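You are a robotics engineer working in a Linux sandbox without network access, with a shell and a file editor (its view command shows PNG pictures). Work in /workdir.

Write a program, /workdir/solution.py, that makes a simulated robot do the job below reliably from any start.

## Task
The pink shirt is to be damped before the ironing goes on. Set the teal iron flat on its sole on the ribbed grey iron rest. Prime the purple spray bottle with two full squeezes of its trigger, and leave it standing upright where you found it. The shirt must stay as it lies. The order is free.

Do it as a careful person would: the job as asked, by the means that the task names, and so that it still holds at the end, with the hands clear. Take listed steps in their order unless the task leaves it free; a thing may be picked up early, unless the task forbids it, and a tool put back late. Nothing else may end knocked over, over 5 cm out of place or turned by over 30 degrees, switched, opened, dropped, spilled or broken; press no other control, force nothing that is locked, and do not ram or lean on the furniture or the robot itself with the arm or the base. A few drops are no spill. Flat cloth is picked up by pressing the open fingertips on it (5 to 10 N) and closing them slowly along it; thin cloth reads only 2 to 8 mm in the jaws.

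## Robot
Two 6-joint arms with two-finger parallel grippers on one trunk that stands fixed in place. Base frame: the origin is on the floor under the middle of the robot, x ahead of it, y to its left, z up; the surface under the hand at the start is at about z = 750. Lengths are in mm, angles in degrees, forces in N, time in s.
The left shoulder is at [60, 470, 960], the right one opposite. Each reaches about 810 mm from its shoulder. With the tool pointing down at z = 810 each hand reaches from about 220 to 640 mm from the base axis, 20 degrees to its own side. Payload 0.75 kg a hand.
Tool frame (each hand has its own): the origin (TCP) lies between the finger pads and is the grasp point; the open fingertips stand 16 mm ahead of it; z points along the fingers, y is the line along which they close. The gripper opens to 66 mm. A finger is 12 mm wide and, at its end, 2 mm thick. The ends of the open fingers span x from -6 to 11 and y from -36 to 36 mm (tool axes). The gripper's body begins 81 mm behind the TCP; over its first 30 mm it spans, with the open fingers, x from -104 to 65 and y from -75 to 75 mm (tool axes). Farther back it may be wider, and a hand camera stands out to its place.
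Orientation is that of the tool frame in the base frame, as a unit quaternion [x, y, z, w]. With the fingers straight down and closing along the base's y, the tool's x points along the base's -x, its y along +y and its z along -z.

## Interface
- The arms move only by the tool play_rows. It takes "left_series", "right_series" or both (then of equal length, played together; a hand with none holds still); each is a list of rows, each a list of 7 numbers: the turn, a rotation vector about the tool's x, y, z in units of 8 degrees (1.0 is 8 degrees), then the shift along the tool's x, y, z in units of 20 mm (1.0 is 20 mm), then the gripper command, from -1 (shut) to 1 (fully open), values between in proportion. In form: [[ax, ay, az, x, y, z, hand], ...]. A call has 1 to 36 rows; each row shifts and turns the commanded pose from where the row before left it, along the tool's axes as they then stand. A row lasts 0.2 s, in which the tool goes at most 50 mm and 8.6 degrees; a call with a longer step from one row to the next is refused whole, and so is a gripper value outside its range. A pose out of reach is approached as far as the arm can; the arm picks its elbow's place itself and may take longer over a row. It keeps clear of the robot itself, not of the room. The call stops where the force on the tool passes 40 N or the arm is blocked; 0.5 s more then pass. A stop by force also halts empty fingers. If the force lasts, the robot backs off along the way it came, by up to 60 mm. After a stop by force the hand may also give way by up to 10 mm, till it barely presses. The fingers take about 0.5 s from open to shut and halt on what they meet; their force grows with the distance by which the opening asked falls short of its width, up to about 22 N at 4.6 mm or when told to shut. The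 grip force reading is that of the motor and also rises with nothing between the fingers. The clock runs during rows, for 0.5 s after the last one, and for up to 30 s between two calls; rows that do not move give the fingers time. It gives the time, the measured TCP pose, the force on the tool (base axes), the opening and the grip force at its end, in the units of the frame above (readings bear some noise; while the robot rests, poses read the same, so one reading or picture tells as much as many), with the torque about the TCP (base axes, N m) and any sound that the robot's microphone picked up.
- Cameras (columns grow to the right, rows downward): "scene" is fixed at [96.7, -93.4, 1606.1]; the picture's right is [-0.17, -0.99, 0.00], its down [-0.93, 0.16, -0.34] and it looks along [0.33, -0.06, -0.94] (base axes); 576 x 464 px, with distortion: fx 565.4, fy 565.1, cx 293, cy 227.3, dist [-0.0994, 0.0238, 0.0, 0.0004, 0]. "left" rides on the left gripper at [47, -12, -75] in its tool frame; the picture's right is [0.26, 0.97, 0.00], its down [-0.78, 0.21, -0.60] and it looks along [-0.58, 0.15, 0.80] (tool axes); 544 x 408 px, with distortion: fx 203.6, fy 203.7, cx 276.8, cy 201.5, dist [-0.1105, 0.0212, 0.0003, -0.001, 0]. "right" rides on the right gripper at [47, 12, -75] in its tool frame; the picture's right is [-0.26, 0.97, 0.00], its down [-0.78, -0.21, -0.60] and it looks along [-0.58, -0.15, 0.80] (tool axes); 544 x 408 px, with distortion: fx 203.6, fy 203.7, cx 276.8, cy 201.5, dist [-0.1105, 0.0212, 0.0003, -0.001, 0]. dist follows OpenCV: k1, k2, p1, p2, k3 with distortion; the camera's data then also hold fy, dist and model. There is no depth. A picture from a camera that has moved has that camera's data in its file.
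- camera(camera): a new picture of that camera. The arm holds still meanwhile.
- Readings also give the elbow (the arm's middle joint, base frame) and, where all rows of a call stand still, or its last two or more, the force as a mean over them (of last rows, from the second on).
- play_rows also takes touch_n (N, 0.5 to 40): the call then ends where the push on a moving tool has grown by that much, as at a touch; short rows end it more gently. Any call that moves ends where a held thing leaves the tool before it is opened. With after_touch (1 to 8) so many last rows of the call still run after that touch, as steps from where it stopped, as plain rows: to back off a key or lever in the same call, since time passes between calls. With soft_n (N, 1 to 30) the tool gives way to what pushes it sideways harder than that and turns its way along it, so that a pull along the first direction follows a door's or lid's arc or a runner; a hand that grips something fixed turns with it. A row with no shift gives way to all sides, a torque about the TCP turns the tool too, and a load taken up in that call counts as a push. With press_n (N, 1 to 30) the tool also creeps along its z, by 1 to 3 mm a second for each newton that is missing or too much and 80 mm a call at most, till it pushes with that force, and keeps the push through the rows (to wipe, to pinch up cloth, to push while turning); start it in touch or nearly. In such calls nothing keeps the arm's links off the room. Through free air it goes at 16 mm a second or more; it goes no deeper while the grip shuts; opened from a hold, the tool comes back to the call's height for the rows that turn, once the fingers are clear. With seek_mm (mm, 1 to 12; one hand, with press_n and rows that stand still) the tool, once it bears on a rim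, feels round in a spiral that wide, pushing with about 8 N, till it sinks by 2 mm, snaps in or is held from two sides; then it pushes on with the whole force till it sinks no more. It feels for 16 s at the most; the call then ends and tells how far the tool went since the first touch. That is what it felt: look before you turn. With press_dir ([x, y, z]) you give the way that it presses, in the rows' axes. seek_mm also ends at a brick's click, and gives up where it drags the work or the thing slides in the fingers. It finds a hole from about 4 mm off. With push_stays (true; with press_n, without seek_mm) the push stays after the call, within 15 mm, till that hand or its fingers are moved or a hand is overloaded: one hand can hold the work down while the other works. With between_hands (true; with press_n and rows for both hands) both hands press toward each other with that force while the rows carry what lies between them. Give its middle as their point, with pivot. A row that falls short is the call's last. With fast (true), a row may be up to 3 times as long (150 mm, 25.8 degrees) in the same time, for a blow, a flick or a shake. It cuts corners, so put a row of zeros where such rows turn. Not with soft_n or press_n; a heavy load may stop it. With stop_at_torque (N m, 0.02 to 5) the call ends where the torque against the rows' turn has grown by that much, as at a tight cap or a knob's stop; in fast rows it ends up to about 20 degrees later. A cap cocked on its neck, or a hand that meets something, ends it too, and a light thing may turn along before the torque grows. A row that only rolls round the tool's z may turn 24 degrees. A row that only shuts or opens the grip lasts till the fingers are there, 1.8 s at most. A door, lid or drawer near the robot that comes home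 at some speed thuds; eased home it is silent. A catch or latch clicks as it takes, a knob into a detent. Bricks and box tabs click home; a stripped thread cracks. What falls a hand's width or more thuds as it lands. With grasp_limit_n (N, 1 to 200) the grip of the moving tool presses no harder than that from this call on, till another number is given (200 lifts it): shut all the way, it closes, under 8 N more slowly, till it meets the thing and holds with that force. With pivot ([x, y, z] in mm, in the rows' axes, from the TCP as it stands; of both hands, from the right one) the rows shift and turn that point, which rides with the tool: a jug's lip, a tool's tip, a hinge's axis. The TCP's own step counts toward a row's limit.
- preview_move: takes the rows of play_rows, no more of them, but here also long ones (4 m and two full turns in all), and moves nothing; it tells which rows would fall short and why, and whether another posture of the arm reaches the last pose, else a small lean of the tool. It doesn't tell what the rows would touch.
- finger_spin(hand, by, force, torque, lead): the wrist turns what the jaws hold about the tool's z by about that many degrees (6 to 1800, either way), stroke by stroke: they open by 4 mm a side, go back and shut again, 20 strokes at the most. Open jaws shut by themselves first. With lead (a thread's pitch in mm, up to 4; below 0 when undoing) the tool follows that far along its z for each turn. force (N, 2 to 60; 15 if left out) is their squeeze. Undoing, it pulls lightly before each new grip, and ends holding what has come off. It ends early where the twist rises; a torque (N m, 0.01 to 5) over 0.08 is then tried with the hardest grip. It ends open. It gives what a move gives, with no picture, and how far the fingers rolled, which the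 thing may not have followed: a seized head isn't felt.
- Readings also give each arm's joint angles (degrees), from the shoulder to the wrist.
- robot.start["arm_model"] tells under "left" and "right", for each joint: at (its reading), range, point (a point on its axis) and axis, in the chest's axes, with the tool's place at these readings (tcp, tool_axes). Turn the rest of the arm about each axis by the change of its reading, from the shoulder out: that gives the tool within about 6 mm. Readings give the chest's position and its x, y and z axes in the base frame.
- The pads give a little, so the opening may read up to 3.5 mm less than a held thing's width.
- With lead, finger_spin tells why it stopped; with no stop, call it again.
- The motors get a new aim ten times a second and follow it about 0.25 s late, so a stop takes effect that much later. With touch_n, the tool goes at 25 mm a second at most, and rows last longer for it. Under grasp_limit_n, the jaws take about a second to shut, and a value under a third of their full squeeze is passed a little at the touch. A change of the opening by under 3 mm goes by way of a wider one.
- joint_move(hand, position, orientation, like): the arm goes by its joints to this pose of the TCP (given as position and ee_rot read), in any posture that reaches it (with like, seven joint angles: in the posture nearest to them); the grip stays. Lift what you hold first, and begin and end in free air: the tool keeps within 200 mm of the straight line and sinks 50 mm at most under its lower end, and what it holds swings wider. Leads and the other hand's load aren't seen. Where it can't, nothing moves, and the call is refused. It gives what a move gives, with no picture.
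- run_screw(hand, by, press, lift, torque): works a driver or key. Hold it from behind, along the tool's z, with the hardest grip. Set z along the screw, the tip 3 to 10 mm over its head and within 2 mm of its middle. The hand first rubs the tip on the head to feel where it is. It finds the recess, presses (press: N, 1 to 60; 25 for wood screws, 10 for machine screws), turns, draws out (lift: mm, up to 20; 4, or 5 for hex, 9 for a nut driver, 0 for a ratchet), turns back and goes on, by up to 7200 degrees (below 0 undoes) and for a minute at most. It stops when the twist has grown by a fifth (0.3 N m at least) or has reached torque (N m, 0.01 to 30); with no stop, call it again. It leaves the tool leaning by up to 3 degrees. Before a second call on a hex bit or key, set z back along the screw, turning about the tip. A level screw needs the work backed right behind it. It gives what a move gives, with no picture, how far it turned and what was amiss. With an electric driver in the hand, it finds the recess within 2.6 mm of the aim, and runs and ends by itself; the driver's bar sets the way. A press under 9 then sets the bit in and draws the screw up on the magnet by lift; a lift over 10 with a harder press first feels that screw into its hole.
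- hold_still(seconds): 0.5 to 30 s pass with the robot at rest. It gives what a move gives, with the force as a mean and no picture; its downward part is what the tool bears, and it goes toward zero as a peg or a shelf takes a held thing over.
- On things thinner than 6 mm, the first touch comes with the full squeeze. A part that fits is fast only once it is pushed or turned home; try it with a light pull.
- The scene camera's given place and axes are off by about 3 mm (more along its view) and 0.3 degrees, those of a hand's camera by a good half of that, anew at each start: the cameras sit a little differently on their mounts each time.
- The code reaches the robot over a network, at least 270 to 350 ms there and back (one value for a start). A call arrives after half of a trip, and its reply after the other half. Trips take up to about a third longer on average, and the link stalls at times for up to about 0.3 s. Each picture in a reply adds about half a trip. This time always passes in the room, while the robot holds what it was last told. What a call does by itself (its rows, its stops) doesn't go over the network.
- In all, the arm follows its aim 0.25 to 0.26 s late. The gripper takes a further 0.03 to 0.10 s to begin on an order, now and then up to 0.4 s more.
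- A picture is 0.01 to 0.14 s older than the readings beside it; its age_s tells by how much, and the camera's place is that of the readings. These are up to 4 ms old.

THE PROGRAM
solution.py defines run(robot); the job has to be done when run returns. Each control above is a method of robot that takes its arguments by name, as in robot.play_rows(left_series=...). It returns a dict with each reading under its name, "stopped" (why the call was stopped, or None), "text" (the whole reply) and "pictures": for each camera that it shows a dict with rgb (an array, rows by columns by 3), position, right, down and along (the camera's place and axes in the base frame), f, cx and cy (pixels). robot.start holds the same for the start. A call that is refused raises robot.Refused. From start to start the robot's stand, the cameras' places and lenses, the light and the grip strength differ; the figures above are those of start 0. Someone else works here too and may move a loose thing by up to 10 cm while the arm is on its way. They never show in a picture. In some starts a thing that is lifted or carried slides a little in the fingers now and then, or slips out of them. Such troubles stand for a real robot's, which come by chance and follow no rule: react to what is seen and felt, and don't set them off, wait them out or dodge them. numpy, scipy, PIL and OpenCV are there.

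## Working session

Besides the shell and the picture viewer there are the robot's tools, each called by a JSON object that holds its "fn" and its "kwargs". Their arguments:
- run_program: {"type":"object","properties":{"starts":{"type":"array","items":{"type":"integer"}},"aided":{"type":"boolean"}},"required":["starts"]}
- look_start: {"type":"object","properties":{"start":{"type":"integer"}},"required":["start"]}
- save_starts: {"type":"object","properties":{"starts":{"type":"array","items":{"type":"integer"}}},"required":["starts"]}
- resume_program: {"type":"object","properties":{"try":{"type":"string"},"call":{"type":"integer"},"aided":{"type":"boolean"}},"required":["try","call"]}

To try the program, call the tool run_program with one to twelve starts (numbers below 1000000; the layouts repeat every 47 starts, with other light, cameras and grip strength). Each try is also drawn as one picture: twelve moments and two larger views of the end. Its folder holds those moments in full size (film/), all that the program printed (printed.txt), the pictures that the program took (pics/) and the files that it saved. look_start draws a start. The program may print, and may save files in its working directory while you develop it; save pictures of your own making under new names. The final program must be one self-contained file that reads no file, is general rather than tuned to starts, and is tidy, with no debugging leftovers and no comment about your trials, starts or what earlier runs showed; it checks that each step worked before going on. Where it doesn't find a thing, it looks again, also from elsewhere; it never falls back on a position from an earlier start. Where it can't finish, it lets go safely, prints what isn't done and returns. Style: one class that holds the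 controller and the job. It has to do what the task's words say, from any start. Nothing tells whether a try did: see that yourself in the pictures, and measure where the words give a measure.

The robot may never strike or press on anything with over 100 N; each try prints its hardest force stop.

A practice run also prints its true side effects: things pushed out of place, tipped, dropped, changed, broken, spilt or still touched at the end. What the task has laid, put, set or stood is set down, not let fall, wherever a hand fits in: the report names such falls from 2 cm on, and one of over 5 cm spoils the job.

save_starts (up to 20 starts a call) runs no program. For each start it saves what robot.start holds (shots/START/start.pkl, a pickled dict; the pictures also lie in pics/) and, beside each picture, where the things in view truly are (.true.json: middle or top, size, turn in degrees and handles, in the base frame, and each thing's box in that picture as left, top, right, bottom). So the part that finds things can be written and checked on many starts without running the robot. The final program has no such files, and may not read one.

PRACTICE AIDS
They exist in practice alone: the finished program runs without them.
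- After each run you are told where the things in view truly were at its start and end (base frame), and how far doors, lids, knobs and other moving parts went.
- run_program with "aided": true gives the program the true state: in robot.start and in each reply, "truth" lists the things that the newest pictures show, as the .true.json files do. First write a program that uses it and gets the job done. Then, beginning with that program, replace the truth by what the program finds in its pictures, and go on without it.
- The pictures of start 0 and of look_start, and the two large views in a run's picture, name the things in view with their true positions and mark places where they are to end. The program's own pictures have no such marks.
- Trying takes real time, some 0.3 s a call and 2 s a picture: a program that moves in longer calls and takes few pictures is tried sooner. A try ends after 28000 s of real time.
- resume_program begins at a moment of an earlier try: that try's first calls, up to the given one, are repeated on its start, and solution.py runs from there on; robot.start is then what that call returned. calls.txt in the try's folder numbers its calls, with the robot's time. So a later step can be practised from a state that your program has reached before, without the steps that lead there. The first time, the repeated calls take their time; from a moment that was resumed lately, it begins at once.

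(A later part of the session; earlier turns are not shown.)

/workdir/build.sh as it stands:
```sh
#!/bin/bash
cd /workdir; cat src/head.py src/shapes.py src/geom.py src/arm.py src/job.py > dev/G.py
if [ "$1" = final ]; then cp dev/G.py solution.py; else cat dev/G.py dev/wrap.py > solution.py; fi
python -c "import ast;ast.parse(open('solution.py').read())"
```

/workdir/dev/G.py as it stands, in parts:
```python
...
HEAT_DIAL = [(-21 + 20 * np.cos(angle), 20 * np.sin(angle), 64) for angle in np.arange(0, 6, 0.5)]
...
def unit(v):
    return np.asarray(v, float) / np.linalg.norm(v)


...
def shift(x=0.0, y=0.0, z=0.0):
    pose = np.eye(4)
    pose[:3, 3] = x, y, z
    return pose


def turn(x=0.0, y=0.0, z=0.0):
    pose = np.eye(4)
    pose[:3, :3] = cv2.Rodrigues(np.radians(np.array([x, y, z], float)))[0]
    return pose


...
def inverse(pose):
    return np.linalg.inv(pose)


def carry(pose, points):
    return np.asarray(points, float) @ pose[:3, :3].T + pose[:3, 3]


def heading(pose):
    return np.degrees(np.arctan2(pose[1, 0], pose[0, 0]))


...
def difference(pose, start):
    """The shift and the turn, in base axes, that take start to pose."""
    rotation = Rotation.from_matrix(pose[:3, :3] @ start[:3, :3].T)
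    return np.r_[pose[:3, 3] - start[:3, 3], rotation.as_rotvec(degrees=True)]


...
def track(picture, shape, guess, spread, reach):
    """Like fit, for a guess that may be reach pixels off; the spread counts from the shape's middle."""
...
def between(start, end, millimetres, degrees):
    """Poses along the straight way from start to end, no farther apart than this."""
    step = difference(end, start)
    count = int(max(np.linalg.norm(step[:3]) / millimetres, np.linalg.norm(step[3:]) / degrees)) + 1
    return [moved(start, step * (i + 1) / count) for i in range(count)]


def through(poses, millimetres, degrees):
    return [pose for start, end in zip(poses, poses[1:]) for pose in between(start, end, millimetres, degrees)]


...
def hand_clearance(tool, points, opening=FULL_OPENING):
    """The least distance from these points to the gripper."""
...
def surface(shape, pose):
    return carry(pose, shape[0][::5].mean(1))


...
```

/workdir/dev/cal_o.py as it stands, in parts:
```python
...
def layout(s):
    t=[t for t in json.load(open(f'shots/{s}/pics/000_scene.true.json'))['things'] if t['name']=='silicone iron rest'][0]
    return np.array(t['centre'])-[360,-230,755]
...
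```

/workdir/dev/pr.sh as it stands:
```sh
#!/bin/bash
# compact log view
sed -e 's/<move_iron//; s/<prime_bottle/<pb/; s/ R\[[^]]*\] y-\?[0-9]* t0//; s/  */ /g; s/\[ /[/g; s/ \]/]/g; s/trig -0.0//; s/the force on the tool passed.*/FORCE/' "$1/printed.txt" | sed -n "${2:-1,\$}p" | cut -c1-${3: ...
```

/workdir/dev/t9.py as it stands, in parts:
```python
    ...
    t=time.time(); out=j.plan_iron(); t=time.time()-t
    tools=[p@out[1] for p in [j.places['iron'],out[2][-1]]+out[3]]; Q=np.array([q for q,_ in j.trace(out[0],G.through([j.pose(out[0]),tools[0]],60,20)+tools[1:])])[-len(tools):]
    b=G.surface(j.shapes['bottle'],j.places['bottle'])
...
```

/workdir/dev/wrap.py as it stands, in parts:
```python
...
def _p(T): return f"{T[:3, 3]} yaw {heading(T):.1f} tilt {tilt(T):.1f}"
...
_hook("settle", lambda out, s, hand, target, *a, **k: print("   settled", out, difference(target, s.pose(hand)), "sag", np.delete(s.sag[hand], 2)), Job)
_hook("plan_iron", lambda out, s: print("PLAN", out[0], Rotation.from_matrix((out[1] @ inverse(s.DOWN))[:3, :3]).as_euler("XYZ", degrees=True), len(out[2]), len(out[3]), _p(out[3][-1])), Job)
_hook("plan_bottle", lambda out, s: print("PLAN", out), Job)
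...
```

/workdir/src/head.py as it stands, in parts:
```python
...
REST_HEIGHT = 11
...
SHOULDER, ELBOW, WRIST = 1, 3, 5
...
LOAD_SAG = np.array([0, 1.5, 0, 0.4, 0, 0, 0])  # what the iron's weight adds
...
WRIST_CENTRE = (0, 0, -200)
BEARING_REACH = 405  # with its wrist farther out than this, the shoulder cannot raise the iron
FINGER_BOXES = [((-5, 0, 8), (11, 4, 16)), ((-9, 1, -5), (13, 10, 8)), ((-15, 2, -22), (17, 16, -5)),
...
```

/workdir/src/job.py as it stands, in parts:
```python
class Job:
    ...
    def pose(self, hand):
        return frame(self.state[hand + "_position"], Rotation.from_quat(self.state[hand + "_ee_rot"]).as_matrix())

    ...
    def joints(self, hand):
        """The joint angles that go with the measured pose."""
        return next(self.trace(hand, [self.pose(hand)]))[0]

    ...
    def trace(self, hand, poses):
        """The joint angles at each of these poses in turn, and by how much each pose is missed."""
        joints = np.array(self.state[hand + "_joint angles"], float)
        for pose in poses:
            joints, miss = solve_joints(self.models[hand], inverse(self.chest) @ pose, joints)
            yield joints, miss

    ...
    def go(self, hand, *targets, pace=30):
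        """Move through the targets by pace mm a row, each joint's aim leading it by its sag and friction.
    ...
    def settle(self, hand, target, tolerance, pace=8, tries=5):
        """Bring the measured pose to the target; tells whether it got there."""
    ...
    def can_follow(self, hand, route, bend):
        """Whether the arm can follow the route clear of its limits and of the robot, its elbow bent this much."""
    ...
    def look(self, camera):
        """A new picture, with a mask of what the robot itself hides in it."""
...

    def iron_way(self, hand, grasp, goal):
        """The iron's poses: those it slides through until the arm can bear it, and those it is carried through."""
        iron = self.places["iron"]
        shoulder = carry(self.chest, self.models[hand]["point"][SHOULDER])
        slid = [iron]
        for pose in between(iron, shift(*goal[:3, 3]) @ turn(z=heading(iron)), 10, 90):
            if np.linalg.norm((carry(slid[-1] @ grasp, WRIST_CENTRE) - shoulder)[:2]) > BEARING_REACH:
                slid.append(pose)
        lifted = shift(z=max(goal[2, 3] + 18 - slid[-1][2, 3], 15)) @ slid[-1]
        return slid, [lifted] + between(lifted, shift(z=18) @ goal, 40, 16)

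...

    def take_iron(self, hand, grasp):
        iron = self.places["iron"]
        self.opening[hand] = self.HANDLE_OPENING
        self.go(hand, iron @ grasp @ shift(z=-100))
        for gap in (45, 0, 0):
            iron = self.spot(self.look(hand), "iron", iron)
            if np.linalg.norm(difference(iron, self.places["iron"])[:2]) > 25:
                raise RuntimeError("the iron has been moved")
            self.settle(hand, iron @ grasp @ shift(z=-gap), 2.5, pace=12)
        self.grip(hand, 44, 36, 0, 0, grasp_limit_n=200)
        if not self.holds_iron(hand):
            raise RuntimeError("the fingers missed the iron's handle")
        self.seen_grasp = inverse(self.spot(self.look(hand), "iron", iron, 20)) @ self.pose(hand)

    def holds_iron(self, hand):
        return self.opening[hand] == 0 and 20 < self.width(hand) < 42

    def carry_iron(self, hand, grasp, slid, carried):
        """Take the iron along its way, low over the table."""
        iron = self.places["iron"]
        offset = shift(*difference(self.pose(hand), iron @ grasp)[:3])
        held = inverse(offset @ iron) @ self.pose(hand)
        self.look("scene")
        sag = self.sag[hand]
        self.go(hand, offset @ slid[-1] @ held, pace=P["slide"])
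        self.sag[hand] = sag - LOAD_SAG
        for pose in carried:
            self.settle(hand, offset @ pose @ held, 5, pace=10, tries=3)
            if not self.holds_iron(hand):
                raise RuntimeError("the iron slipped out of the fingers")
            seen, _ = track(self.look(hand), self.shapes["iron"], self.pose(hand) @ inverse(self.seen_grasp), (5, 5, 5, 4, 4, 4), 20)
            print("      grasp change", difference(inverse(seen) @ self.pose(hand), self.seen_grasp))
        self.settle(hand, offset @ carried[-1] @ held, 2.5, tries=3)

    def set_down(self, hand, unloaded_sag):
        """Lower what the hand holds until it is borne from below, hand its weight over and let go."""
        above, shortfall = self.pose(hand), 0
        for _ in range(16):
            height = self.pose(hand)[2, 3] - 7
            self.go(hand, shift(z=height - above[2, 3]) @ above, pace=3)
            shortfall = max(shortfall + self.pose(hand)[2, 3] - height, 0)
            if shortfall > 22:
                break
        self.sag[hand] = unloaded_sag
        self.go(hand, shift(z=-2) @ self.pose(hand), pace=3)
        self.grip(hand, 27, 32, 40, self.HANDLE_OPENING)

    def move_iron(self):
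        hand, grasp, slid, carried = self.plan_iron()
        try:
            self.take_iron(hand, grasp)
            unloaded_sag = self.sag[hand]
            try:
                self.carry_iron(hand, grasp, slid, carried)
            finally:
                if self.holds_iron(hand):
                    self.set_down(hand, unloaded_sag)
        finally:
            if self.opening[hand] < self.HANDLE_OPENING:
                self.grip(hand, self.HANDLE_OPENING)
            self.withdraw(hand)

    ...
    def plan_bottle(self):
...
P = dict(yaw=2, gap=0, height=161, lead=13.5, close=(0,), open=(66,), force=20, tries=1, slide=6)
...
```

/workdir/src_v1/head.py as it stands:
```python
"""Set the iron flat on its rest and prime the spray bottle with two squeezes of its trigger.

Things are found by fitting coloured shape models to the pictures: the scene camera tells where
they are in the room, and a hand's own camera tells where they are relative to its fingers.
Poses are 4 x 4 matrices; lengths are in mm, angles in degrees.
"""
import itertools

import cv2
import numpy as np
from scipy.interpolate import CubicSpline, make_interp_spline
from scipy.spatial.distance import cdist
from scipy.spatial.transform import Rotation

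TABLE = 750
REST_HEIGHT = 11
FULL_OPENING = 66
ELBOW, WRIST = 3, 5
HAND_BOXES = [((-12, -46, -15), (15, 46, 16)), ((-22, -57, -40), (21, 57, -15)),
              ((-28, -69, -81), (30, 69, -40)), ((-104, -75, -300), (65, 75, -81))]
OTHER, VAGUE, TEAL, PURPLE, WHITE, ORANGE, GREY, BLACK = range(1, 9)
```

```bash
cd /workdir; python - <<'E'
s=open('src/job.py').read()
old=s[s.index("    def iron_way(self, hand, grasp, goal):"):s.index("    def take_iron(")]
new='''    def reach(self, hand, tool):
        """The level line from the shoulder to the wrist."""
        return (carry(tool, WRIST_CENTRE) - carry(self.chest, self.models[hand]["point"][SHOULDER]))[:2]

    def overreach(self, hand, tool):
        return max(np.linalg.norm(self.reach(hand, tool)) - BEARING_REACH, 0)

    def bearable(self, hand, tool):
        """The pose, moved outward if a stretched arm's shoulder would have to raise the load to get there."""
        while self.overreach(hand, tool) and next(self.trace(hand, [tool]))[0][SHOULDER] < self.joints(hand)[SHOULDER]:
            tool = shift(*unit(self.reach(hand, tool))) @ tool
        return tool

    def iron_ways(self, bottle):
        """Straight ways for the iron onto the middle of the rest that keep it off the bottle, shortest turn first."""
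        iron, rest = self.places["iron"], self.places["rest"]
        goals = [rest @ turn(z=yaw) @ shift(-5, 0, REST_HEIGHT) for yaw in (0, 180)]
        goals.sort(key=lambda goal: abs(difference(goal, iron)[5]) - 40 * unit(bottle.mean(0) - goal[:3, 3]) @ goal[:3, 0])
        for goal in goals:
            way = [iron] + between(iron, goal, 25, 12)
            gaps = [cdist(surface(self.shapes["iron"], pose), bottle).min() for pose in way]
            if min(gaps) > min(gaps[0] - 2, 20):
                yield way

    def plan_iron(self):
        """A hand, its grasp on the handle and the iron's way to the rest."""
        iron = self.places["iron"]
        bottle = surface(self.shapes["bottle"], self.places["bottle"])
        body = self.shapes["iron"][0].mean(1)
        body = np.r_[body[body[:, 2] < 60], HEAT_DIAL]
        grasps = [shift(-19, 0, 103) @ turn(x=roll) @ turn(y=pitch) @ turn(z=flip + 180) @ self.DOWN @ shift(z=-2)
                  for roll, pitch, flip in itertools.product(range(-40, 41, 5), range(-45, 46, 5), (0, 180))]
        grasps = [grasp for grasp in grasps if hand_clearance(grasp, body, self.HANDLE_OPENING) > 7]
        hands = sorted(self.SIDE, key=lambda hand: -self.SIDE[hand] * self.places["rest"][1, 3])
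        ways = list(self.iron_ways(bottle))
        for (bend, margin), way, hand in itertools.product(((68, 22), (58, 18), (48, 10)), ways, hands):
            grasps.sort(key=lambda grasp: self.overreach(hand, iron @ grasp) + 150 * grasp[2, 2] - 3 * grasp[0, 0])
            for grasp in grasps:
                tools = [pose @ grasp for pose in way]
                route = [tools[0] @ shift(z=-100), *tools, tools[-1] @ shift(z=-50)]
                if (all(hand_clearance(tool, bottle, self.HANDLE_OPENING) > margin
                        for tool in through([self.pose(hand)] + route, 60, 30))
                        and self.can_follow(hand, route, bend)):
                    return hand, grasp, way
        raise RuntimeError("found no way to carry the iron to its rest")

'''
s=s.replace(old,new)
old=s[s.index("    def carry_iron("):s.index("    def set_down(")]
new='''    def carry_iron(self, hand, grasp, way):
        """Take the iron along its way, low over the table; it slides as long as the arm is too stretched to bear it."""
        offset = shift(*difference(self.pose(hand), way[0] @ grasp)[:3])
        held = inverse(offset @ way[0]) @ self.pose(hand)
        tools = [offset @ pose @ held for pose in way]
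        self.look("scene")
        sag = self.sag[hand]
        slid = np.argmin([self.overreach(hand, tool) for tool in tools])
        if slid:
            self.go(hand, *tools[1:slid + 1], pace=P["slide"])
        self.sag[hand] = sag - LOAD_SAG
        for tool in tools[slid:]:
            tool = shift(z=tools[-1][2, 3] + 18 - tool[2, 3]) @ tool
            self.settle(hand, self.bearable(hand, tool), 5, pace=10, tries=2)
            if not self.holds_iron(hand):
                raise RuntimeError("the iron slipped out of the fingers")
            seen, _ = track(self.look(hand), self.shapes["iron"], self.pose(hand) @ inverse(self.seen_grasp), (5, 5, 5, 4, 4, 4), 20)
            print("      grasp change", difference(inverse(seen) @ self.pose(hand), self.seen_grasp))
        self.settle(hand, self.bearable(hand, tool), 2.5, tries=2)

'''
s=s.replace(old,new)
s=s.replace("hand, grasp, slid, carried = self.plan_iron()","hand, grasp, way = self.plan_iron()").replace("self.carry_iron(hand, grasp, slid, carried)","self.carry_iron(hand, grasp, way)")
open('src/job.py','w').write(s)
h=open('src/head.py').read()
h=h.replace("BEARING_REACH = 405","BEARING_REACH = 450")
open('src/head.py','w').write(h)
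w=open('dev/wrap.py').read()
w=w.replace("len(out[2]), len(out[3]), _p(out[3][-1]))","len(out[2]), _p(out[2][-1]))")
open('dev/wrap.py','w').write(w)
t=open('dev/t9.py').read()
t=t[:t.index("    tools=[p@out[1]")]+'''    tools=[p@out[1] for p in out[2]]; Q=np.array([q for q,_ in j.trace(out[0],G.through([j.pose(out[0]),tools[0]],60,20)+tools[1:])])[-len(tools):]
    b=G.surface(j.shapes['bottle'],j.places['bottle'])
    print(layout(s),out[0],Rot.from_matrix((out[1]@G.inverse(j.DOWN))[:3,:3]).as_euler('XYZ',degrees=True),len(out[2]),round(G.heading(out[2][-1])),'t',round(t,1),'clear',round(min(G.hand_clearance(t,b,56) for t in tools)))
    print('   sh',Q[:,1].round(),'el',Q[:,3].round(),'wr',Q[:,5].round(),'over',np.round([j.overreach(out[0],t) for t in tools]))
    j.places['iron']=out[2][-1]; print('    ',j.plan_bottle())
'''
open('dev/t9.py','w').write(t)
E
./build.sh; python dev/t9.py
```

```text
[0. 0. 0.] right [-25.  30.  -0.] 9 90 t 0.4 clear 23
   sh [29. 26. 23. 22. 21. 20. 20. 21. 21.] el [ 95. 101. 105. 108. 109. 110. 111. 110. 110.] wr [23. 23. 27. 33. 41. 48. 56. 62. 68.] over [0 0 0 0 0 0 0 0 0]
     ('left', 1, 0)
[100. 100.   0.] right [-40.  40.  -0.] 9 90 t 5.1 clear 33
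   sh [50. 46. 44. 43. 43. 44. 46. 47. 49.] el [62. 70. 74. 76. 76. 75. 73. 69. 66.] wr [18. 20. 29. 39. 50. 60. 70. 80. 89.] over [96. 77. 65. 60. 59. 63. 70. 79. 88.]
     ('left', 1, 0)
[100.  50.   0.] right [-30.  40. 180.] 9 90 t 0.3 clear 26
   sh [45. 42. 40. 39. 39. 39. 40. 41. 43.] el [69. 75. 79. 81. 82. 81. 80. 78. 76.] wr [24. 26. 33. 41. 50. 60. 69. 77. 85.] over [79. 62. 51. 45. 43. 45. 49. 55. 61.]
     ('left', 1, 0)
[ 0. 50.  0.] right [-35.  30.  -0.] 9 90 t 0.4 clear 32
   sh [33. 29. 27. 25. 24. 24. 25. 26. 27.] el [ 91.  98. 102. 105. 107. 107. 106. 105. 103.] wr [16. 14. 20. 29. 39. 48. 57. 65. 72.] over [10.  0.  0.  0.  0.  0.  0.  0.  0.]
     ('left', 1, 0)
[50. 50.  0.] right [-35.  40.  -0.] 9 90 t 0.4 clear 31
   sh [38. 35. 33. 33. 33. 33. 35. 36. 37.] el [85. 90. 93. 95. 95. 94. 92. 90. 88.] wr [12. 18. 28. 38. 48. 58. 67. 75. 83.] over [33. 16.  5.  0.  0.  4. 10. 17. 24.]
     ('left', 1, 0)
[ 50. 100.   0.] right [-40.  35.  -0.] 9 90 t 0.3 clear 34
   sh [43. 40. 37. 36. 36. 37. 38. 39. 41.] el [74. 81. 86. 88. 89. 88. 86. 84. 81.] wr [16. 16. 25. 35. 45. 55. 65. 74. 83.] over [65. 44. 30. 23. 21. 24. 30. 37. 46.]
     ('left', 1, 0)
```

{"fn": "run_program", "kwargs": {"starts": [0,1,2], "aided": true}}

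```text
start 0: the program ran to its end; ended at 81 s after 43 calls; force stops 0; side effects: none; picture: runs/017_start0/film.png
truly, at the start (base frame, mm): iron middle [460.0, -107.0, 817.0], turned 179.0 degrees; silicone iron rest middle [360.0, -230.0, 755.0], turned -90.0 degrees; linen spray trigger middle [450.0, 39.0, 930.0], turned to -0.0 degrees (shut 0.0, open 20.0); linen spray middle [450.0, 8.0, 862.0], turned -90.0 degrees; heat dial middle [475.0, -107.0, 817.0], turned to 0.0 degrees (shut 0.0, open 270.0); iron plug middle [310.0, -520.0, 755.0], turned 0.0 degrees; socket switch middle [382.0, -513.0, 752.0], turned to 12.0 degrees (shut -12.0, open 12.0); cord guard middle [602.0, -110.0, 842.0], turned to -10.0 degrees (shut -10.0, open 100.0)
truly, at the end (base frame, mm): iron middle [373.0, -231.0, 820.0], turned 91.0 degrees; silicone iron rest middle [360.0, -230.0, 755.0], turned -90.0 degrees; linen spray trigger middle [450.0, 39.0, 930.0], turned to -0.0 degrees (shut 0.0, open 20.0); cord guard middle [375.0, -370.0, 862.0], turned to -6.9 degrees (shut -10.0, open 100.0); iron plug middle [310.0, -520.0, 755.0], turned 0.0 degrees; socket switch middle [382.0, -513.0, 752.0], turned to 12.0 degrees (shut -12.0, open 12.0); heat dial middle [373.0, -246.0, 822.0], turned to 0.0 degrees (shut 0.0, open 270.0)
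truly, parts that move: linen spray trigger turns from 0 (shut) to 20 (open) degrees: -0 at the start, -0 to -0 on the way, -0 at the end; heat dial turns from 0 (shut) to 270 (open) degrees: 0 at the start, 0 to 0 on the way, 0 at the end; socket switch turns from -12 (shut) to 12 (open) degrees: 12 at the start, 12 to 12 on the way, 12 at the end; cord guard turns from -10 (shut) to 100 (open) degrees: -10 at the start, -10 to -6.5 on the way, -6.9 at the end
235, 824] y89 t2 z761 B[450, 8, 862] y-90 t0 R[360, -230, 755] y-90 t0 trig -0.0 
      sag [ 0.2 -1.1 -0.3 -0.2  0.1 -0.4] err [-0.1  2.2 -1.2  0.1  0.3  0.6]
  . 61.6 set_down<move_iron r n6 [ 366.6 -253.4  865.7] F [-3 -7 -6] w 32.5 22.4 [ 53.   17.5 114.1 -41.1  60.7  -3.5]  I[373, -232, 820] y91 t0 z761 B[450, 8, 862] y-90 t0 R[360, -230, 755] y-90 t0 trig -0.0 
      sag [ 0.3 -0.9 -0.2  0.  -0.2 -0.6] err [-1.2  0.9 -2.4  0.1  0.4  0.2]
  . 63.6 set_down<move_iron r n6 [ 366.9 -253.1  865.2] F [-4 -4  2] w 32.5 21.8 [ 53.1  17.6 114.2 -41.5  60.5  -3. ]  I[373, -232, 820] y91 t0 z761 B[450, 8, 862] y-90 t0 R[360, -230, 755] y-90 t0 trig -0.0 
      sag [ 0.3 -0.3 -0.1  0.3 -0.8 -0.6] err [-1.5  0.6 -6.5  0.   0.7  0.2]
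  . 65.7 set_down<move_iron r n6 [ 367.7 -252.3  863.8] F [ -6 -11   5] w 32.5 21.6 [ 52.9  17.7 114.2 -41.4  59.9  -3.4]  I[373, -232, 820] y91 t0 z761 B[450, 8, 862] y-90 t0 R[360, -230, 755] y-90 t0 trig -0.0 
      sag [ 0.4  0.3  0.   0.5 -1.  -0.3] err [-2.3 -0.2 -5.6 -0.2  0.5 -0.2]
  . 67.9 set_down<move_iron r n6 [ 369.9 -251.3  860.8] F [-2 -9  5] w 31.6 22.1 [ 52.9  18.3 114.1 -42.   59.4  -3.3]  I[373, -231, 820] y91 t0 z761 B[450, 8, 862] y-90 t0 R[360, -230, 755] y-90 t0 trig -0.0 
      sag [ 0.6  0.5  0.2  1.1 -0.8  0.1] err [-4.5 -1.2 -4.  -0.2  0.6 -0.8]
  . 69.9 set_down<move_iron r n6 [ 370.7 -250.4  856.9] F [ 4 -9  7] w 30.0 21.8 [ 53.   19.  114.  -42.5  59.   -2.6]  I[373, -231, 820] y91 t0 z761 B[450, 8, 862] y-90 t0 R[360, -230, 755] y-90 t0 trig -0.0 
      sag [ 0.7  0.5  0.7  1.8 -0.7  0.3] err [-5.3 -2.1 -3.1 -0.   0.8 -0.8]
  . 71.6 set_down<move_iron r n4 [ 371.2 -250.4  856.7] F [4 7 2] w 29.9 21.5 [ 52.9  19.  114.  -42.5  58.9  -2.6]  I[373, -231, 820] y91 t0 z761 B[450, 8, 862] y-90 t0 R[360, -230, 755] y-90 t0 trig -0.0 
      sag [-0.1 -0.7  0.4  0.1 -0.6 -0. ] err [-0.5  0.  -1.8 -0.2  0.   0. ]
  . 73.7 set_down<move_iron r n4 [ 371.6 -248.9  856. ] F [ 6  9 -2] w 53.7 0.0 [ 52.9  19.  114.1 -42.5  58.3  -2.2]  I[373, -231, 820] y91 t0 z761 B[450, 8, 862] y-90 t0 R[360, -230, 755] y-90 t0 trig -0.0 
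  . 76.4 withdraw<move_iron r n8 [ 349.1 -229.5  896.2] F [ 1  3 -1] w 53.7 0.1 [ 57.3  14.4 111.4 -38.5  65.7  -4.3]  I[373, -231, 820] y91 t0 z761 B[450, 8, 862] y-90 t0 R[360, -230, 755] y-90 t0 trig -0.0 
  . 80.7 withdraw<move_iron r n17 [ 296.1 -490.6 1091.7] F [-2 -2  1] w 65.7 0.1 [ -5.5 -23.5 107.2   0.5  95.2  -5.7]  I[373, -231, 820] y91 t0 z761 R[360, -230, 755] y-90 t0 trig -0.0 
done 0

start 1: the program ran to its end; ended at 62 s after 23 calls; force stops 0; side effects: none; picture: runs/017_start1/film.png
truly, at the start (base frame, mm): iron middle [560.0, -7.0, 817.0], turned 179.0 degrees; silicone iron rest middle [460.0, -130.0, 755.0], turned -90.0 degrees; linen spray trigger middle [550.0, 139.0, 930.0], turned to -0.0 degrees (shut 0.0, open 20.0); linen spray middle [550.0, 108.0, 862.0], turned -90.0 degrees; heat dial middle [575.0, -7.0, 817.0], turned to 0.0 degrees (shut 0.0, open 270.0); iron plug middle [410.0, -420.0, 755.0], turned 0.0 degrees; socket switch middle [482.0, -413.0, 752.0], turned to 12.0 degrees (shut -12.0, open 12.0); cord guard middle [702.0, -10.0, 842.0], turned to -10.0 degrees (shut -10.0, open 100.0)
truly, at the end (base frame, mm): iron middle [535.0, -62.0, 819.0], turned 136.0 degrees; silicone iron rest middle [459.0, -131.0, 755.0], turned -90.0 degrees; linen spray trigger middle [550.0, 139.0, 930.0], turned to -0.0 degrees (shut 0.0, open 20.0); iron plug middle [410.0, -420.0, 755.0], turned 0.0 degrees; socket switch middle [482.0, -413.0, 752.0], turned to 12.0 degrees (shut -12.0, open 12.0)
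truly, parts that move: linen spray trigger turns from 0 (shut) to 20 (open) degrees: -0 at the start, -0 to -0 on the way, -0 at the end; heat dial turns from 0 (shut) to 270 (open) degrees: 0 at the start, 0 to 0 on the way, 0 at the end; socket switch turns from -12 (shut) to 12 (open) degrees: 12 at the start, 12 to 12 on the way, 12 at the end; cord guard turns from -10 (shut) to 100 (open) degrees: -10 at the start, -10 to -6.2 on the way, -6.2 at the end
-0.3  0.1  0.  -0.1]
PIC 3 right take_iron<move_iron  I[560, -7, 817] y179 t6 z745 B[550, 108, 862] y-90 t0 R[460, -130, 755] y-90 t0 trig -0.0
   track [551.   -7.  760.7] yaw 177.2 tilt 8.9 share 0.71 change [-0.5 -0.4 -0.4 -0.5  0.5  0.9]
   settled True [ 0.6  2.1  0.1 -0.5  0.7  0.8] sag [-0.  -0.6 -0.3  0.1  0.  -0.1]
  . 43.2 take_iron<move_iron r n4 [582.9 -14.3 862. ] F [8 8 0] w 32.1 32.6 [ 42.2  50.3  60.3 -10.   23.4  70. ]  I[560, -8, 817] y178 t6 z745 B[550, 108, 862] y-90 t0 R[460, -130, 755] y-90 t0 trig -0.0 
PIC 4 right take_iron<move_iron  I[560, -8, 817] y178 t6 z745 B[550, 108, 862] y-90 t0 R[460, -130, 755] y-90 t0 trig -0.0
   track [551.5  -7.4 761.4] yaw 176.4 tilt 8.9 share 0.74 change [ 0.4 -0.4  0.7  0.3 -0.1 -0.8]
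PIC 5 scene carry_iron<move_iron  I[560, -8, 817] y178 t6 z745 B[550, 108, 862] y-90 t0 R[460, -130, 755] y-90 t0 trig -0.0
  . 49.9 carry_iron<move_iron r n23 [526.8 -87.8 869.7] F [12 16 -2] w 32.7 33.2 [ 51.8  43.3  73.5 -56.6  51.5 147.2]  I[520, -72, 820] y137 t4 z753 B[550, 108, 862] y-90 t0 R[459, -131, 755] y-90 t0 trig -0.0 
      sag [-0.  -0.6  0.3  0.2  0.2  0.3] err [-2.3 -3.8 -5.5 -0.3  0.6 -0.6]
  . 51.7 settle<carry_iron<move_iron r n5 [532.9 -81.  891.8] F [11 14 -6] w 0.1 23.5 [ 51.7  43.2  68.8 -53.4  54.5 143. ]  I[535, -62, 819] y136 t7 z745 B[550, 108, 862] y-90 t0 R[459, -131, 755] y-90 t0 trig -0.0 
      sag [ 0.  -2.   0.2 -0.2 -0.2  0.2] err [-2.2 -2.7 -7.6 -0.8  0.4  0.1]
  . 52.8 settle<carry_iron<move_iron r n4 [532.9 -80.8 892. ] F [-2 -4 -1] w 0.1 24.0 [ 51.7  43.2  68.8 -53.4  54.4 143. ]  I[535, -62, 819] y136 t7 z745 B[550, 108, 862] y-90 t0 R[459, -131, 755] y-90 t0 trig -0.0 ['stopped in row 1 (right hand): the held thing left the tool; the commanded pose is now the measured one']
  . 54.2 move_iron r n1 [532.9 -80.8 892.1] F [-2 -4  0] w 54.2 0.1 [ 51.8  43.2  68.8 -53.4  54.4 143. ]  I[535, -62, 819] y136 t7 z745 B[550, 108, 862] y-90 t0 R[459, -131, 755] y-90 t0 trig -0.0 
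  . 56.9 withdraw<move_iron r n9 [495.3 -75.6 937.2] F [-6 -8 -5] w 54.2 0.0 [ 55.5  35.7  73.8 -53.1  58.1 144.6]  I[535, -62, 819] y136 t7 z745 B[550, 108, 862] y-90 t0 R[459, -131, 755] y-90 t0 trig -0.0 
  . 62.0 withdraw<move_iron r n21 [ 299.2 -491.  1097.1] F [-3  1  1] w 65.8 0.1 [ -6.1 -23.4 106.2   1.4  95.3  -6.5]  I[535, -62, 819] y136 t7 z745 R[459, -131, 755] y-90 t0 trig -0.0 
Setback: stopped in row 1 (right hand): the held thing left the tool; the commanded pose is now the measured one
done 0

start 2: the program ran to its end; ended at 73 s after 38 calls; force stops 0; side effects: none; picture: runs/017_start2/film.png
truly, at the start (base frame, mm): iron middle [560.0, -57.0, 817.0], turned 179.0 degrees; silicone iron rest middle [460.0, -180.0, 755.0], turned -90.0 degrees; linen spray trigger middle [550.0, 89.0, 930.0], turned to -0.0 degrees (shut 0.0, open 20.0); heat dial middle [575.0, -57.0, 817.0], turned to 0.0 degrees (shut 0.0, open 270.0); iron plug middle [410.0, -470.0, 755.0], turned 0.0 degrees; linen spray middle [550.0, 58.0, 862.0], turned -90.0 degrees; socket switch middle [482.0, -463.0, 752.0], turned to 12.0 degrees (shut -12.0, open 12.0); cord guard middle [702.0, -60.0, 842.0], turned to -10.0 degrees (shut -10.0, open 100.0)
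truly, at the end (base frame, mm): iron middle [450.0, -178.0, 820.0], turned 93.0 degrees; silicone iron rest middle [460.0, -181.0, 755.0], turned -90.0 degrees; linen spray trigger middle [550.0, 89.0, 930.0], turned to -0.0 degrees (shut 0.0, open 20.0); cord guard middle [456.0, -317.0, 862.0], turned to -6.5 degrees (shut -10.0, open 100.0); iron plug middle [410.0, -470.0, 755.0], turned 0.0 degrees; socket switch middle [482.0, -463.0, 752.0], turned to 12.0 degrees (shut -12.0, open 12.0); heat dial middle [450.0, -193.0, 822.0], turned to 0.0 degrees (shut 0.0, open 270.0)
truly, parts that move: linen spray trigger turns from 0 (shut) to 20 (open) degrees: -0 at the start, -0 to -0 on the way, -0 at the end; heat dial turns from 0 (shut) to 270 (open) degrees: 0 at the start, 0 to 0 on the way, 0 at the end; socket switch turns from -12 (shut) to 12 (open) degrees: 12 at the start, 12 to 12 on the way, 12 at the end; cord guard turns from -10 (shut) to 100 (open) degrees: -10 at the start, -10 to -6.1 on the way, -6.5 at the end
28] y92 t2 z766 B[550, 58, 862] y-90 t0 R[459, -181, 755] y-90 t0 trig -0.0 
      sag [-0.  -1.2 -0.5 -0.5  0.4 -0.3] err [ 0.3  0.7  1.6 -0.1  0.1  0.1]
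  . 53.6 set_down<move_iron r n6 [ 454.6 -188.7  873.2] F [-10 -13  -8] w 31.7 29.2 [ 52.2  42.4  74.2 -44.3  85.7 164. ]  I[450, -179, 823] y92 t2 z761 B[550, 58, 862] y-90 t0 R[459, -181, 755] y-90 t0 trig -0.0 
      sag [-0.  -1.2 -0.3 -0.5  0.3 -0.2] err [-0.5 -0.3 -1.9 -0.1  0.1  0.1]
  . 55.6 set_down<move_iron r n6 [ 454.3 -187.2  871.5] F [-3 -1 -4] w 31.7 28.8 [ 52.3  42.6  74.2 -44.5  85.4 164.3]  I[450, -178, 821] y93 t2 z761 B[550, 58, 862] y-90 t0 R[460, -181, 755] y-90 t0 trig -0.0 
      sag [-0.2 -0.8 -0.1 -0.4 -0.  -0. ] err [-0.2 -1.8 -5.3 -0.1  0.3 -0.2]
  . 57.6 set_down<move_iron r n6 [ 453.4 -187.3  870.2] F [-6 -1  2] w 31.7 28.6 [ 52.5  42.6  74.6 -44.7  85.2 165. ]  I[449, -178, 820] y92 t1 z761 B[550, 58, 862] y-90 t0 R[460, -181, 755] y-90 t0 trig -0.0 
      sag [-0.4 -0.4 -0.1 -0.1 -0.3 -0.3] err [ 0.7 -1.7 -5.7 -0.1  0.7 -0. ]
  . 59.6 set_down<move_iron r n6 [ 453.8 -187.3  870. ] F [-9 -1  6] w 31.7 28.7 [ 52.5  42.6  74.6 -44.7  85.2 164.9]  I[449, -178, 820] y93 t1 z761 B[550, 58, 862] y-90 t0 R[460, -181, 755] y-90 t0 trig -0.0 
      sag [-0.6  0.2 -0.1  0.2 -0.5 -0.4] err [ 0.3 -1.7 -6.8 -0.2  0.8 -0.1]
  . 61.6 set_down<move_iron r n6 [ 454.9 -187.4  865.6] F [-6  1  7] w 30.1 29.2 [ 52.3  43.   74.5 -44.6  84.7 164.3]  I[449, -178, 820] y93 t0 z761 B[550, 58, 862] y-90 t0 R[460, -181, 755] y-90 t0 trig -0.0 
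      sag [-0.7  0.3  0.1  0.3 -0.5  0. ] err [-0.8 -1.6 -2.6 -0.   0.  -0.5]
  . 63.2 set_down<move_iron r n4 [ 455.  -187.3  865.7] F [1 5 4] w 30.1 28.7 [ 52.3  43.   74.5 -44.6  84.7 164.3]  I[449, -178, 820] y93 t0 z761 B[550, 58, 862] y-90 t0 R[460, -181, 755] y-90 t0 trig -0.0 
      sag [-0.2 -0.6  0.4  0.1 -0.8  0. ] err [-0.1 -0.1 -2.1  0.   0.   0. ]
  . 65.2 set_down<move_iron r n4 [ 455.8 -186.3  865.1] F [1 3 1] w 54.0 0.0 [ 52.3  43.   74.5 -44.5  84.2 164.2]  I[450, -178, 820] y93 t0 z761 B[550, 58, 862] y-90 t0 R[460, -181, 755] y-90 t0 trig -0.0 
  . 67.8 withdraw<move_iron r n9 [ 435.8 -155.4  896.5] F [ 1  0 -1] w 54.0 0.1 [ 56.   42.6  68.6 -42.9  90.8 162.3]  I[450, -178, 820] y93 t0 z761 B[550, 58, 862] y-90 t0 R[460, -181, 755] y-90 t0 trig -0.0 
  . 72.8 withdraw<move_iron r n21 [ 297.7 -489.6 1089.1] F [ 4  2 -1] w 66.2 0.0 [ -5.5 -22.8 107.2   1.   95.2  -5.7]  I[450, -178, 820] y93 t0 z761 R[460, -181, 755] y-90 t0 trig -0.0 
done 0
```

```bash
cd /workdir; cat > dev/c.sh <<'E'
#!/bin/bash
# carry part of a log
dev/pr.sh $1 1,900 400 | sed 's/B\[[^]]*\] y-\?[0-9]* t[0-9]*//; s/settle<//; s/<carry_iron//' | grep -E "carry|set_down|Setback|PLAN|grasp change|move_iron|^ \. [0-9.]+ r n| sag .* err" | grep -v "^PIC" | cut -c1-${2:-170}
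E
chmod +x dev/c.sh; for s in 0 1 2; do echo == $s; dev/c.sh runs/017_start$s; done
```

```text
== 0
PLAN right [-25. 25. -0.] 9 [355.7 -237.1 761.] yaw 89.9 tilt 0.0
 . 31.6 carry_iron r n8 [475.2 -128.9 867.2] F [2 1 -5] w 32.6 21.6 [39.6 25.6 98.5 -1.6 24. -116.7] I[451, -122, 818] y168 t4 z750   
 sag [-0.1 -0.7 0. 0.3 0.3 -0.1] err [-1. -0.3 -1.4 -0.4 0.7 -0.1]
 . 33.7 carry_iron r n6 [472.9 -130.6 887.6] F [-4 -2 -12] w 32.5 21.9 [39.6 23.4 97.3 -1.1 28.4 -117.1] I[452, -125, 835] y165 t3 z772   
 sag [-0. -2.2 -0.3 -0.2 -0.6 0.3] err [1.3 1.4 -0. 0. -0.2 -0.1]
 grasp change [-0.3 0.5 1.3 -1.9 -5.8 2.3]
 . 36.3 carry_iron r n6 [461.2 -149.6 888.2] F [5 6 -11] w 32.5 21.7 [41.8 20.3 102.4 -17.9 28. -90.8] I[444, -141, 836] y154 t4 z770   
 sag [0. -2.2 -0.3 -0.1 -0.5 0.] err [-1.3 0.5 -0.6 -0.2 0.2 0.3]
 grasp change [0.4 0.5 1.4 -2. -5.6 2.2]
 . 39.3 carry_iron r n6 [444.8 -166.9 888.3] F [7 9 -11] w 32.5 22.1 [44.4 17.7 106.7 -30.7 31. -68.3] I[431, -155, 837] y143 t4 z769   
 sag [0. -2.1 -0.4 -0.1 -0.1 -0.] err [0.2 -1.6 -0.7 -0.5 0.1 -0.1]
 grasp change [1. 0.5 1.4 -2.1 -5.3 2.1]
 . 42.0 carry_iron r n6 [430.1 -186.2 890.3] F [0 0 -12] w 32.5 21.2 [46.8 15.9 109.4 -38.9 37.1 -49.8] I[421, -172, 840] y132 t5 z770   
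 sag [-0. -2. -0.2 -0.1 -0.2 -0.3] err [-0.7 -0.9 -2.7 -0.4 0.3 0.3]
 grasp change [1.9 0.5 1.3 -1.9 -5.1 2.]
 . 44.6 carry_iron r n6 [413.8 -203.6 890.9] F [7 6 -8] w 32.5 22.0 [49.1 14.8 111.2 -42.1 43.9 -36.] I[409, -188, 841] y120 t5 z770   
 sag [-0.1 -1.7 -0.1 -0.2 -0.3 -0.6] err [-0.3 -1.4 -3.3 -0.6 0.2 0.4]
 grasp change [1.6 0.3 1. -2. -5.5 2.1]
 . 47.3 carry_iron r n6 [396.2 -222. 888.1] F [5 7 -10] w 32.5 22.2 [50.9 14.5 112.5 -42.6 50.8 -25.4] I[395, -206, 839] y110 t6 z766   
 sag [-0.1 -1.5 -0.2 -0.4 -0.2 -0.3] err [1. 0.1 -0.5 -0.1 -0.2 -0.3]
 grasp change [2.9 0.4 0.8 -2.1 -4.9 2.]
 . 50.0 carry_iron r n6 [380.1 -238.1 887.] F [1 1 -8] w 32.5 22.5 [52.4 14.7 112.9 -41.6 57.6 -15.4] I[384, -222, 838] y99 t7 z765   
 sag [-0.2 -1.6 -0.2 -0.5 -0.3 -0.2] err [0.7 0.1 0.6 0.2 -0.2 -0.]
 grasp change [-0.5 1.8 1.9 -2.2 -5.5 1.9]
 . 52.6 carry_iron r n6 [365.4 -252.5 888.4] F [0 0 -11] w 32.5 21.8 [53.1 14.7 112.9 -39.4 63.6 -6.7] I[373, -235, 841] y89 t5 z771   
 sag [-0.1 -1.5 -0.2 -0.4 -0.1 -0.] err [-0.9 -0.7 -0.8 -0.2 0.1 -0.3]
 grasp change [-0.4 1.5 1.8 -2.6 -3.5 1.3]
 . 55.4 set_down r n6 [367.1 -251.6 882.6] F [2 3 -8] w 32.5 21.9 [53. 15.4 113.1 -39.9 62.4 -5.9] I[375, -234, 835] y89 t5 z766   
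 sag [0. -1.4 -0.1 -0.4 0.1 0.] err [-1.7 -0.9 -1.2 -0.5 0.2 0.]
 . 57.4 set_down r n6 [366.1 -252.7 876.1] F [2 2 -8] w 32.5 21.8 [53. 16. 113.7 -40.2 61.8 -5.2] I[373, -235, 829] y89 t4 z760   
 sag [0.1 -1.3 -0.1 -0.3 0.3 -0.] err [-0.7 0.2 -0.5 -0.1 0.2 -0.1]
 . 59.5 set_down r n6 [365.5 -254.7 870.3] F [-3 -6 -10] w 32.5 21.7 [53. 16.8 114.1 -40.7 61.3 -3.8] I[372, -235, 824] y89 t2 z761   
 sag [0.2 -1.1 -0.3 -0.2 0.1 -0.4] err [-0.1 2.2 -1.2 0.1 0.3 0.6]
 . 61.6 set_down r n6 [366.6 -253.4 865.7] F [-3 -7 -6] w 32.5 22.4 [53. 17.5 114.1 -41.1 60.7 -3.5] I[373, -232, 820] y91 t0 z761   
 sag [0.3 -0.9 -0.2 0. -0.2 -0.6] err [-1.2 0.9 -2.4 0.1 0.4 0.2]
 . 63.6 set_down r n6 [366.9 -253.1 865.2] F [-4 -4 2] w 32.5 21.8 [53.1 17.6 114.2 -41.5 60.5 -3.] I[373, -232, 820] y91 t0 z761   
 sag [0.3 -0.3 -0.1 0.3 -0.8 -0.6] err [-1.5 0.6 -6.5 0. 0.7 0.2]
 . 65.7 set_down r n6 [367.7 -252.3 863.8] F [-6 -11 5] w 32.5 21.6 [52.9 17.7 114.2 -41.4 59.9 -3.4] I[373, -232, 820] y91 t0 z761   
 sag [0.4 0.3 0. 0.5 -1. -0.3] err [-2.3 -0.2 -5.6 -0.2 0.5 -0.2]
 . 67.9 set_down r n6 [369.9 -251.3 860.8] F [-2 -9 5] w 31.6 22.1 [52.9 18.3 114.1 -42. 59.4 -3.3] I[373, -231, 820] y91 t0 z761   
 sag [0.6 0.5 0.2 1.1 -0.8 0.1] err [-4.5 -1.2 -4. -0.2 0.6 -0.8]
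 . 69.9 set_down r n6 [370.7 -250.4 856.9] F [4 -9 7] w 30.0 21.8 [53. 19. 114. -42.5 59. -2.6] I[373, -231, 820] y91 t0 z761   
 sag [0.7 0.5 0.7 1.8 -0.7 0.3] err [-5.3 -2.1 -3.1 -0. 0.8 -0.8]
 . 71.6 set_down r n4 [371.2 -250.4 856.7] F [4 7 2] w 29.9 21.5 [52.9 19. 114. -42.5 58.9 -2.6] I[373, -231, 820] y91 t0 z761   
 sag [-0.1 -0.7 0.4 0.1 -0.6 -0.] err [-0.5 0. -1.8 -0.2 0. 0.]
 . 73.7 set_down r n4 [371.6 -248.9 856.] F [6 9 -2] w 53.7 0.0 [52.9 19. 114.1 -42.5 58.3 -2.2] I[373, -231, 820] y91 t0 z761   
== 1
PLAN right [-35. 40. 180.] 9 [463.1 -128.2 761.] yaw 90.0 tilt 0.0
 . 49.9 carry_iron r n23 [526.8 -87.8 869.7] F [12 16 -2] w 32.7 33.2 [51.8 43.3 73.5 -56.6 51.5 147.2] I[520, -72, 820] y137 t4 z753   
 sag [-0. -0.6 0.3 0.2 0.2 0.3] err [-2.3 -3.8 -5.5 -0.3 0.6 -0.6]
 . 51.7 carry_iron r n5 [532.9 -81. 891.8] F [11 14 -6] w 0.1 23.5 [51.7 43.2 68.8 -53.4 54.5 143.] I[535, -62, 819] y136 t7 z745   
 sag [0. -2. 0.2 -0.2 -0.2 0.2] err [-2.2 -2.7 -7.6 -0.8 0.4 0.1]
 . 52.8 carry_iron r n4 [532.9 -80.8 892.] F [-2 -4 -1] w 0.1 24.0 [51.7 43.2 68.8 -53.4 54.4 143.] I[535, -62, 819] y136 t7 z745   ['stopped in row 1 (right hand): the h
 . 54.2 move_iron r n1 [532.9 -80.8 892.1] F [-2 -4 0] w 54.2 0.1 [51.8 43.2 68.8 -53.4 54.4 143.] I[535, -62, 819] y136 t7 z745   
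Setback: stopped in row 1 (right hand): the held thing left the tool; the commanded pose is now the measured one
== 2
PLAN right [-30. 40. 180.] 9 [454.4 -183.8 761.] yaw 89.8 tilt 0.0
 . 35.4 carry_iron r n23 [518. -120.1 870.5] F [1 2 0] w 31.7 29.2 [49.8 38.6 80.4 -53.8 50.5 136.1] I[506, -119, 820] y136 t1 z759   
 sag [-0.4 -0.3 0.1 0.8 0.1 -0.1] err [0.4 -4.5 -5. -0.3 0.7 -1.3]
 . 37.2 carry_iron r n5 [522.3 -119.5 883.1] F [-1 -3 -11] w 31.7 29.1 [49.4 38.6 77.2 -50.2 53.2 132.4] I[510, -118, 832] y134 t2 z768   
 sag [-0. -2.2 -0.2 -0.4 -0.3 -0.1] err [0.6 0.3 2. -0.5 -0.5 0.2]
 grasp change [3.1 -1.8 2.5 2.9 1.5 -0.3]
 . 39.8 carry_iron r n6 [505.7 -138.3 885.7] F [8 10 -11] w 31.7 28.6 [50.9 38.5 77.2 -50.5 62.3 141.1] I[495, -135, 835] y123 t2 z773   
 sag [0. -2.1 -0.1 -0.6 -0.2 0.] err [-0.3 -0.1 -0.6 -0.2 -0.1 -0.]
 grasp change [0.2 -1.4 0.7 2.5 -1.8 -1.4]
 . 42.3 carry_iron r n6 [484.7 -159. 885.6] F [8 9 -10] w 31.7 28.8 [52. 38.5 77.9 -49.5 70.8 149.5] I[476, -154, 834] y112 t2 z771   
 sag [-0.1 -2. -0.3 -0.6 -0.2 -0.1] err [1.2 -0.1 -0.5 -0.1 0.1 0.]
 grasp change [-1.2 -1.4 -0.3 2.7 -2.8 -1.4]
 . 44.9 carry_iron r n6 [470.8 -172.9 890.9] F [-3 -4 -9] w 31.7 28.8 [52.3 39.3 75.5 -46.9 79.2 155.7] I[464, -166, 839] y102 t2 z775   
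 sag [-0. -1.6 0. -0.7 -0.2 0.1] err [-1.4 -2.2 -5.8 -0.7 0.3 -0.1]
 . 46.5 carry_iron r n4 [469. -175.7 885.6] F [-4 -8 -9] w 31.7 29.2 [52.3 39.5 76.3 -47. 78.9 156.2] I[462, -169, 834] y102 t3 z769   
 sag [-0. -1.3 -0.3 -0.8 0.1 0.1] err [0.4 0.6 -0.5 -0.2 -0. -0.1]
 grasp change [-0.4 -1.8 -2.1 0.7 -1.5 -2.3]
 . 49.0 carry_iron r n6 [454.1 -189. 886.9] F [1 2 -8] w 31.7 28.9 [52.2 41.1 73.8 -44.2 87. 162.6] I[449, -179, 837] y93 t2 z775   
 sag [-0.1 -1.3 -0.2 -0.5 0.2 0.1] err [-1.1 -1.2 -1.8 -0.1 0.4 -0.3]
 grasp change [5.5 -4.9 -5.1 -0.4 -1.4 0.2]
 . 51.5 set_down r n6 [453.8 -189.7 878.3] F [-5 -7 -9] w 31.7 29.1 [52.2 41.8 74.2 -44.2 86.2 163.6] I[449, -180, 828] y92 t2 z766   
 sag [-0. -1.2 -0.5 -0.5 0.4 -0.3] err [0.3 0.7 1.6 -0.1 0.1 0.1]
 . 53.6 set_down r n6 [454.6 -188.7 873.2] F [-10 -13 -8] w 31.7 29.2 [52.2 42.4 74.2 -44.3 85.7 164.] I[450, -179, 823] y92 t2 z761   
 sag [-0. -1.2 -0.3 -0.5 0.3 -0.2] err [-0.5 -0.3 -1.9 -0.1 0.1 0.1]
 . 55.6 set_down r n6 [454.3 -187.2 871.5] F [-3 -1 -4] w 31.7 28.8 [52.3 42.6 74.2 -44.5 85.4 164.3] I[450, -178, 821] y93 t2 z761   
 sag [-0.2 -0.8 -0.1 -0.4 -0. -0.] err [-0.2 -1.8 -5.3 -0.1 0.3 -0.2]
 . 57.6 set_down r n6 [453.4 -187.3 870.2] F [-6 -1 2] w 31.7 28.6 [52.5 42.6 74.6 -44.7 85.2 165.] I[449, -178, 820] y92 t1 z761   
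 sag [-0.4 -0.4 -0.1 -0.1 -0.3 -0.3] err [0.7 -1.7 -5.7 -0.1 0.7 -0.]
 . 59.6 set_down r n6 [453.8 -187.3 870.] F [-9 -1 6] w 31.7 28.7 [52.5 42.6 74.6 -44.7 85.2 164.9] I[449, -178, 820] y93 t1 z761   
 sag [-0.6 0.2 -0.1 0.2 -0.5 -0.4] err [0.3 -1.7 -6.8 -0.2 0.8 -0.1]
 . 61.6 set_down r n6 [454.9 -187.4 865.6] F [-6 1 7] w 30.1 29.2 [52.3 43. 74.5 -44.6 84.7 164.3] I[449, -178, 820] y93 t0 z761   
 sag [-0.7 0.3 0.1 0.3 -0.5 0.] err [-0.8 -1.6 -2.6 -0. 0. -0.5]
 . 63.2 set_down r n4 [455. -187.3 865.7] F [1 5 4] w 30.1 28.7 [52.3 43. 74.5 -44.6 84.7 164.3] I[449, -178, 820] y93 t0 z761   
 sag [-0.2 -0.6 0.4 0.1 -0.8 0.] err [-0.1 -0.1 -2.1 0. 0. 0.]
 . 65.2 set_down r n4 [455.8 -186.3 865.1] F [1 3 1] w 54.0 0.0 [52.3 43. 74.5 -44.5 84.2 164.2] I[450, -178, 820] y93 t0 z761   
```

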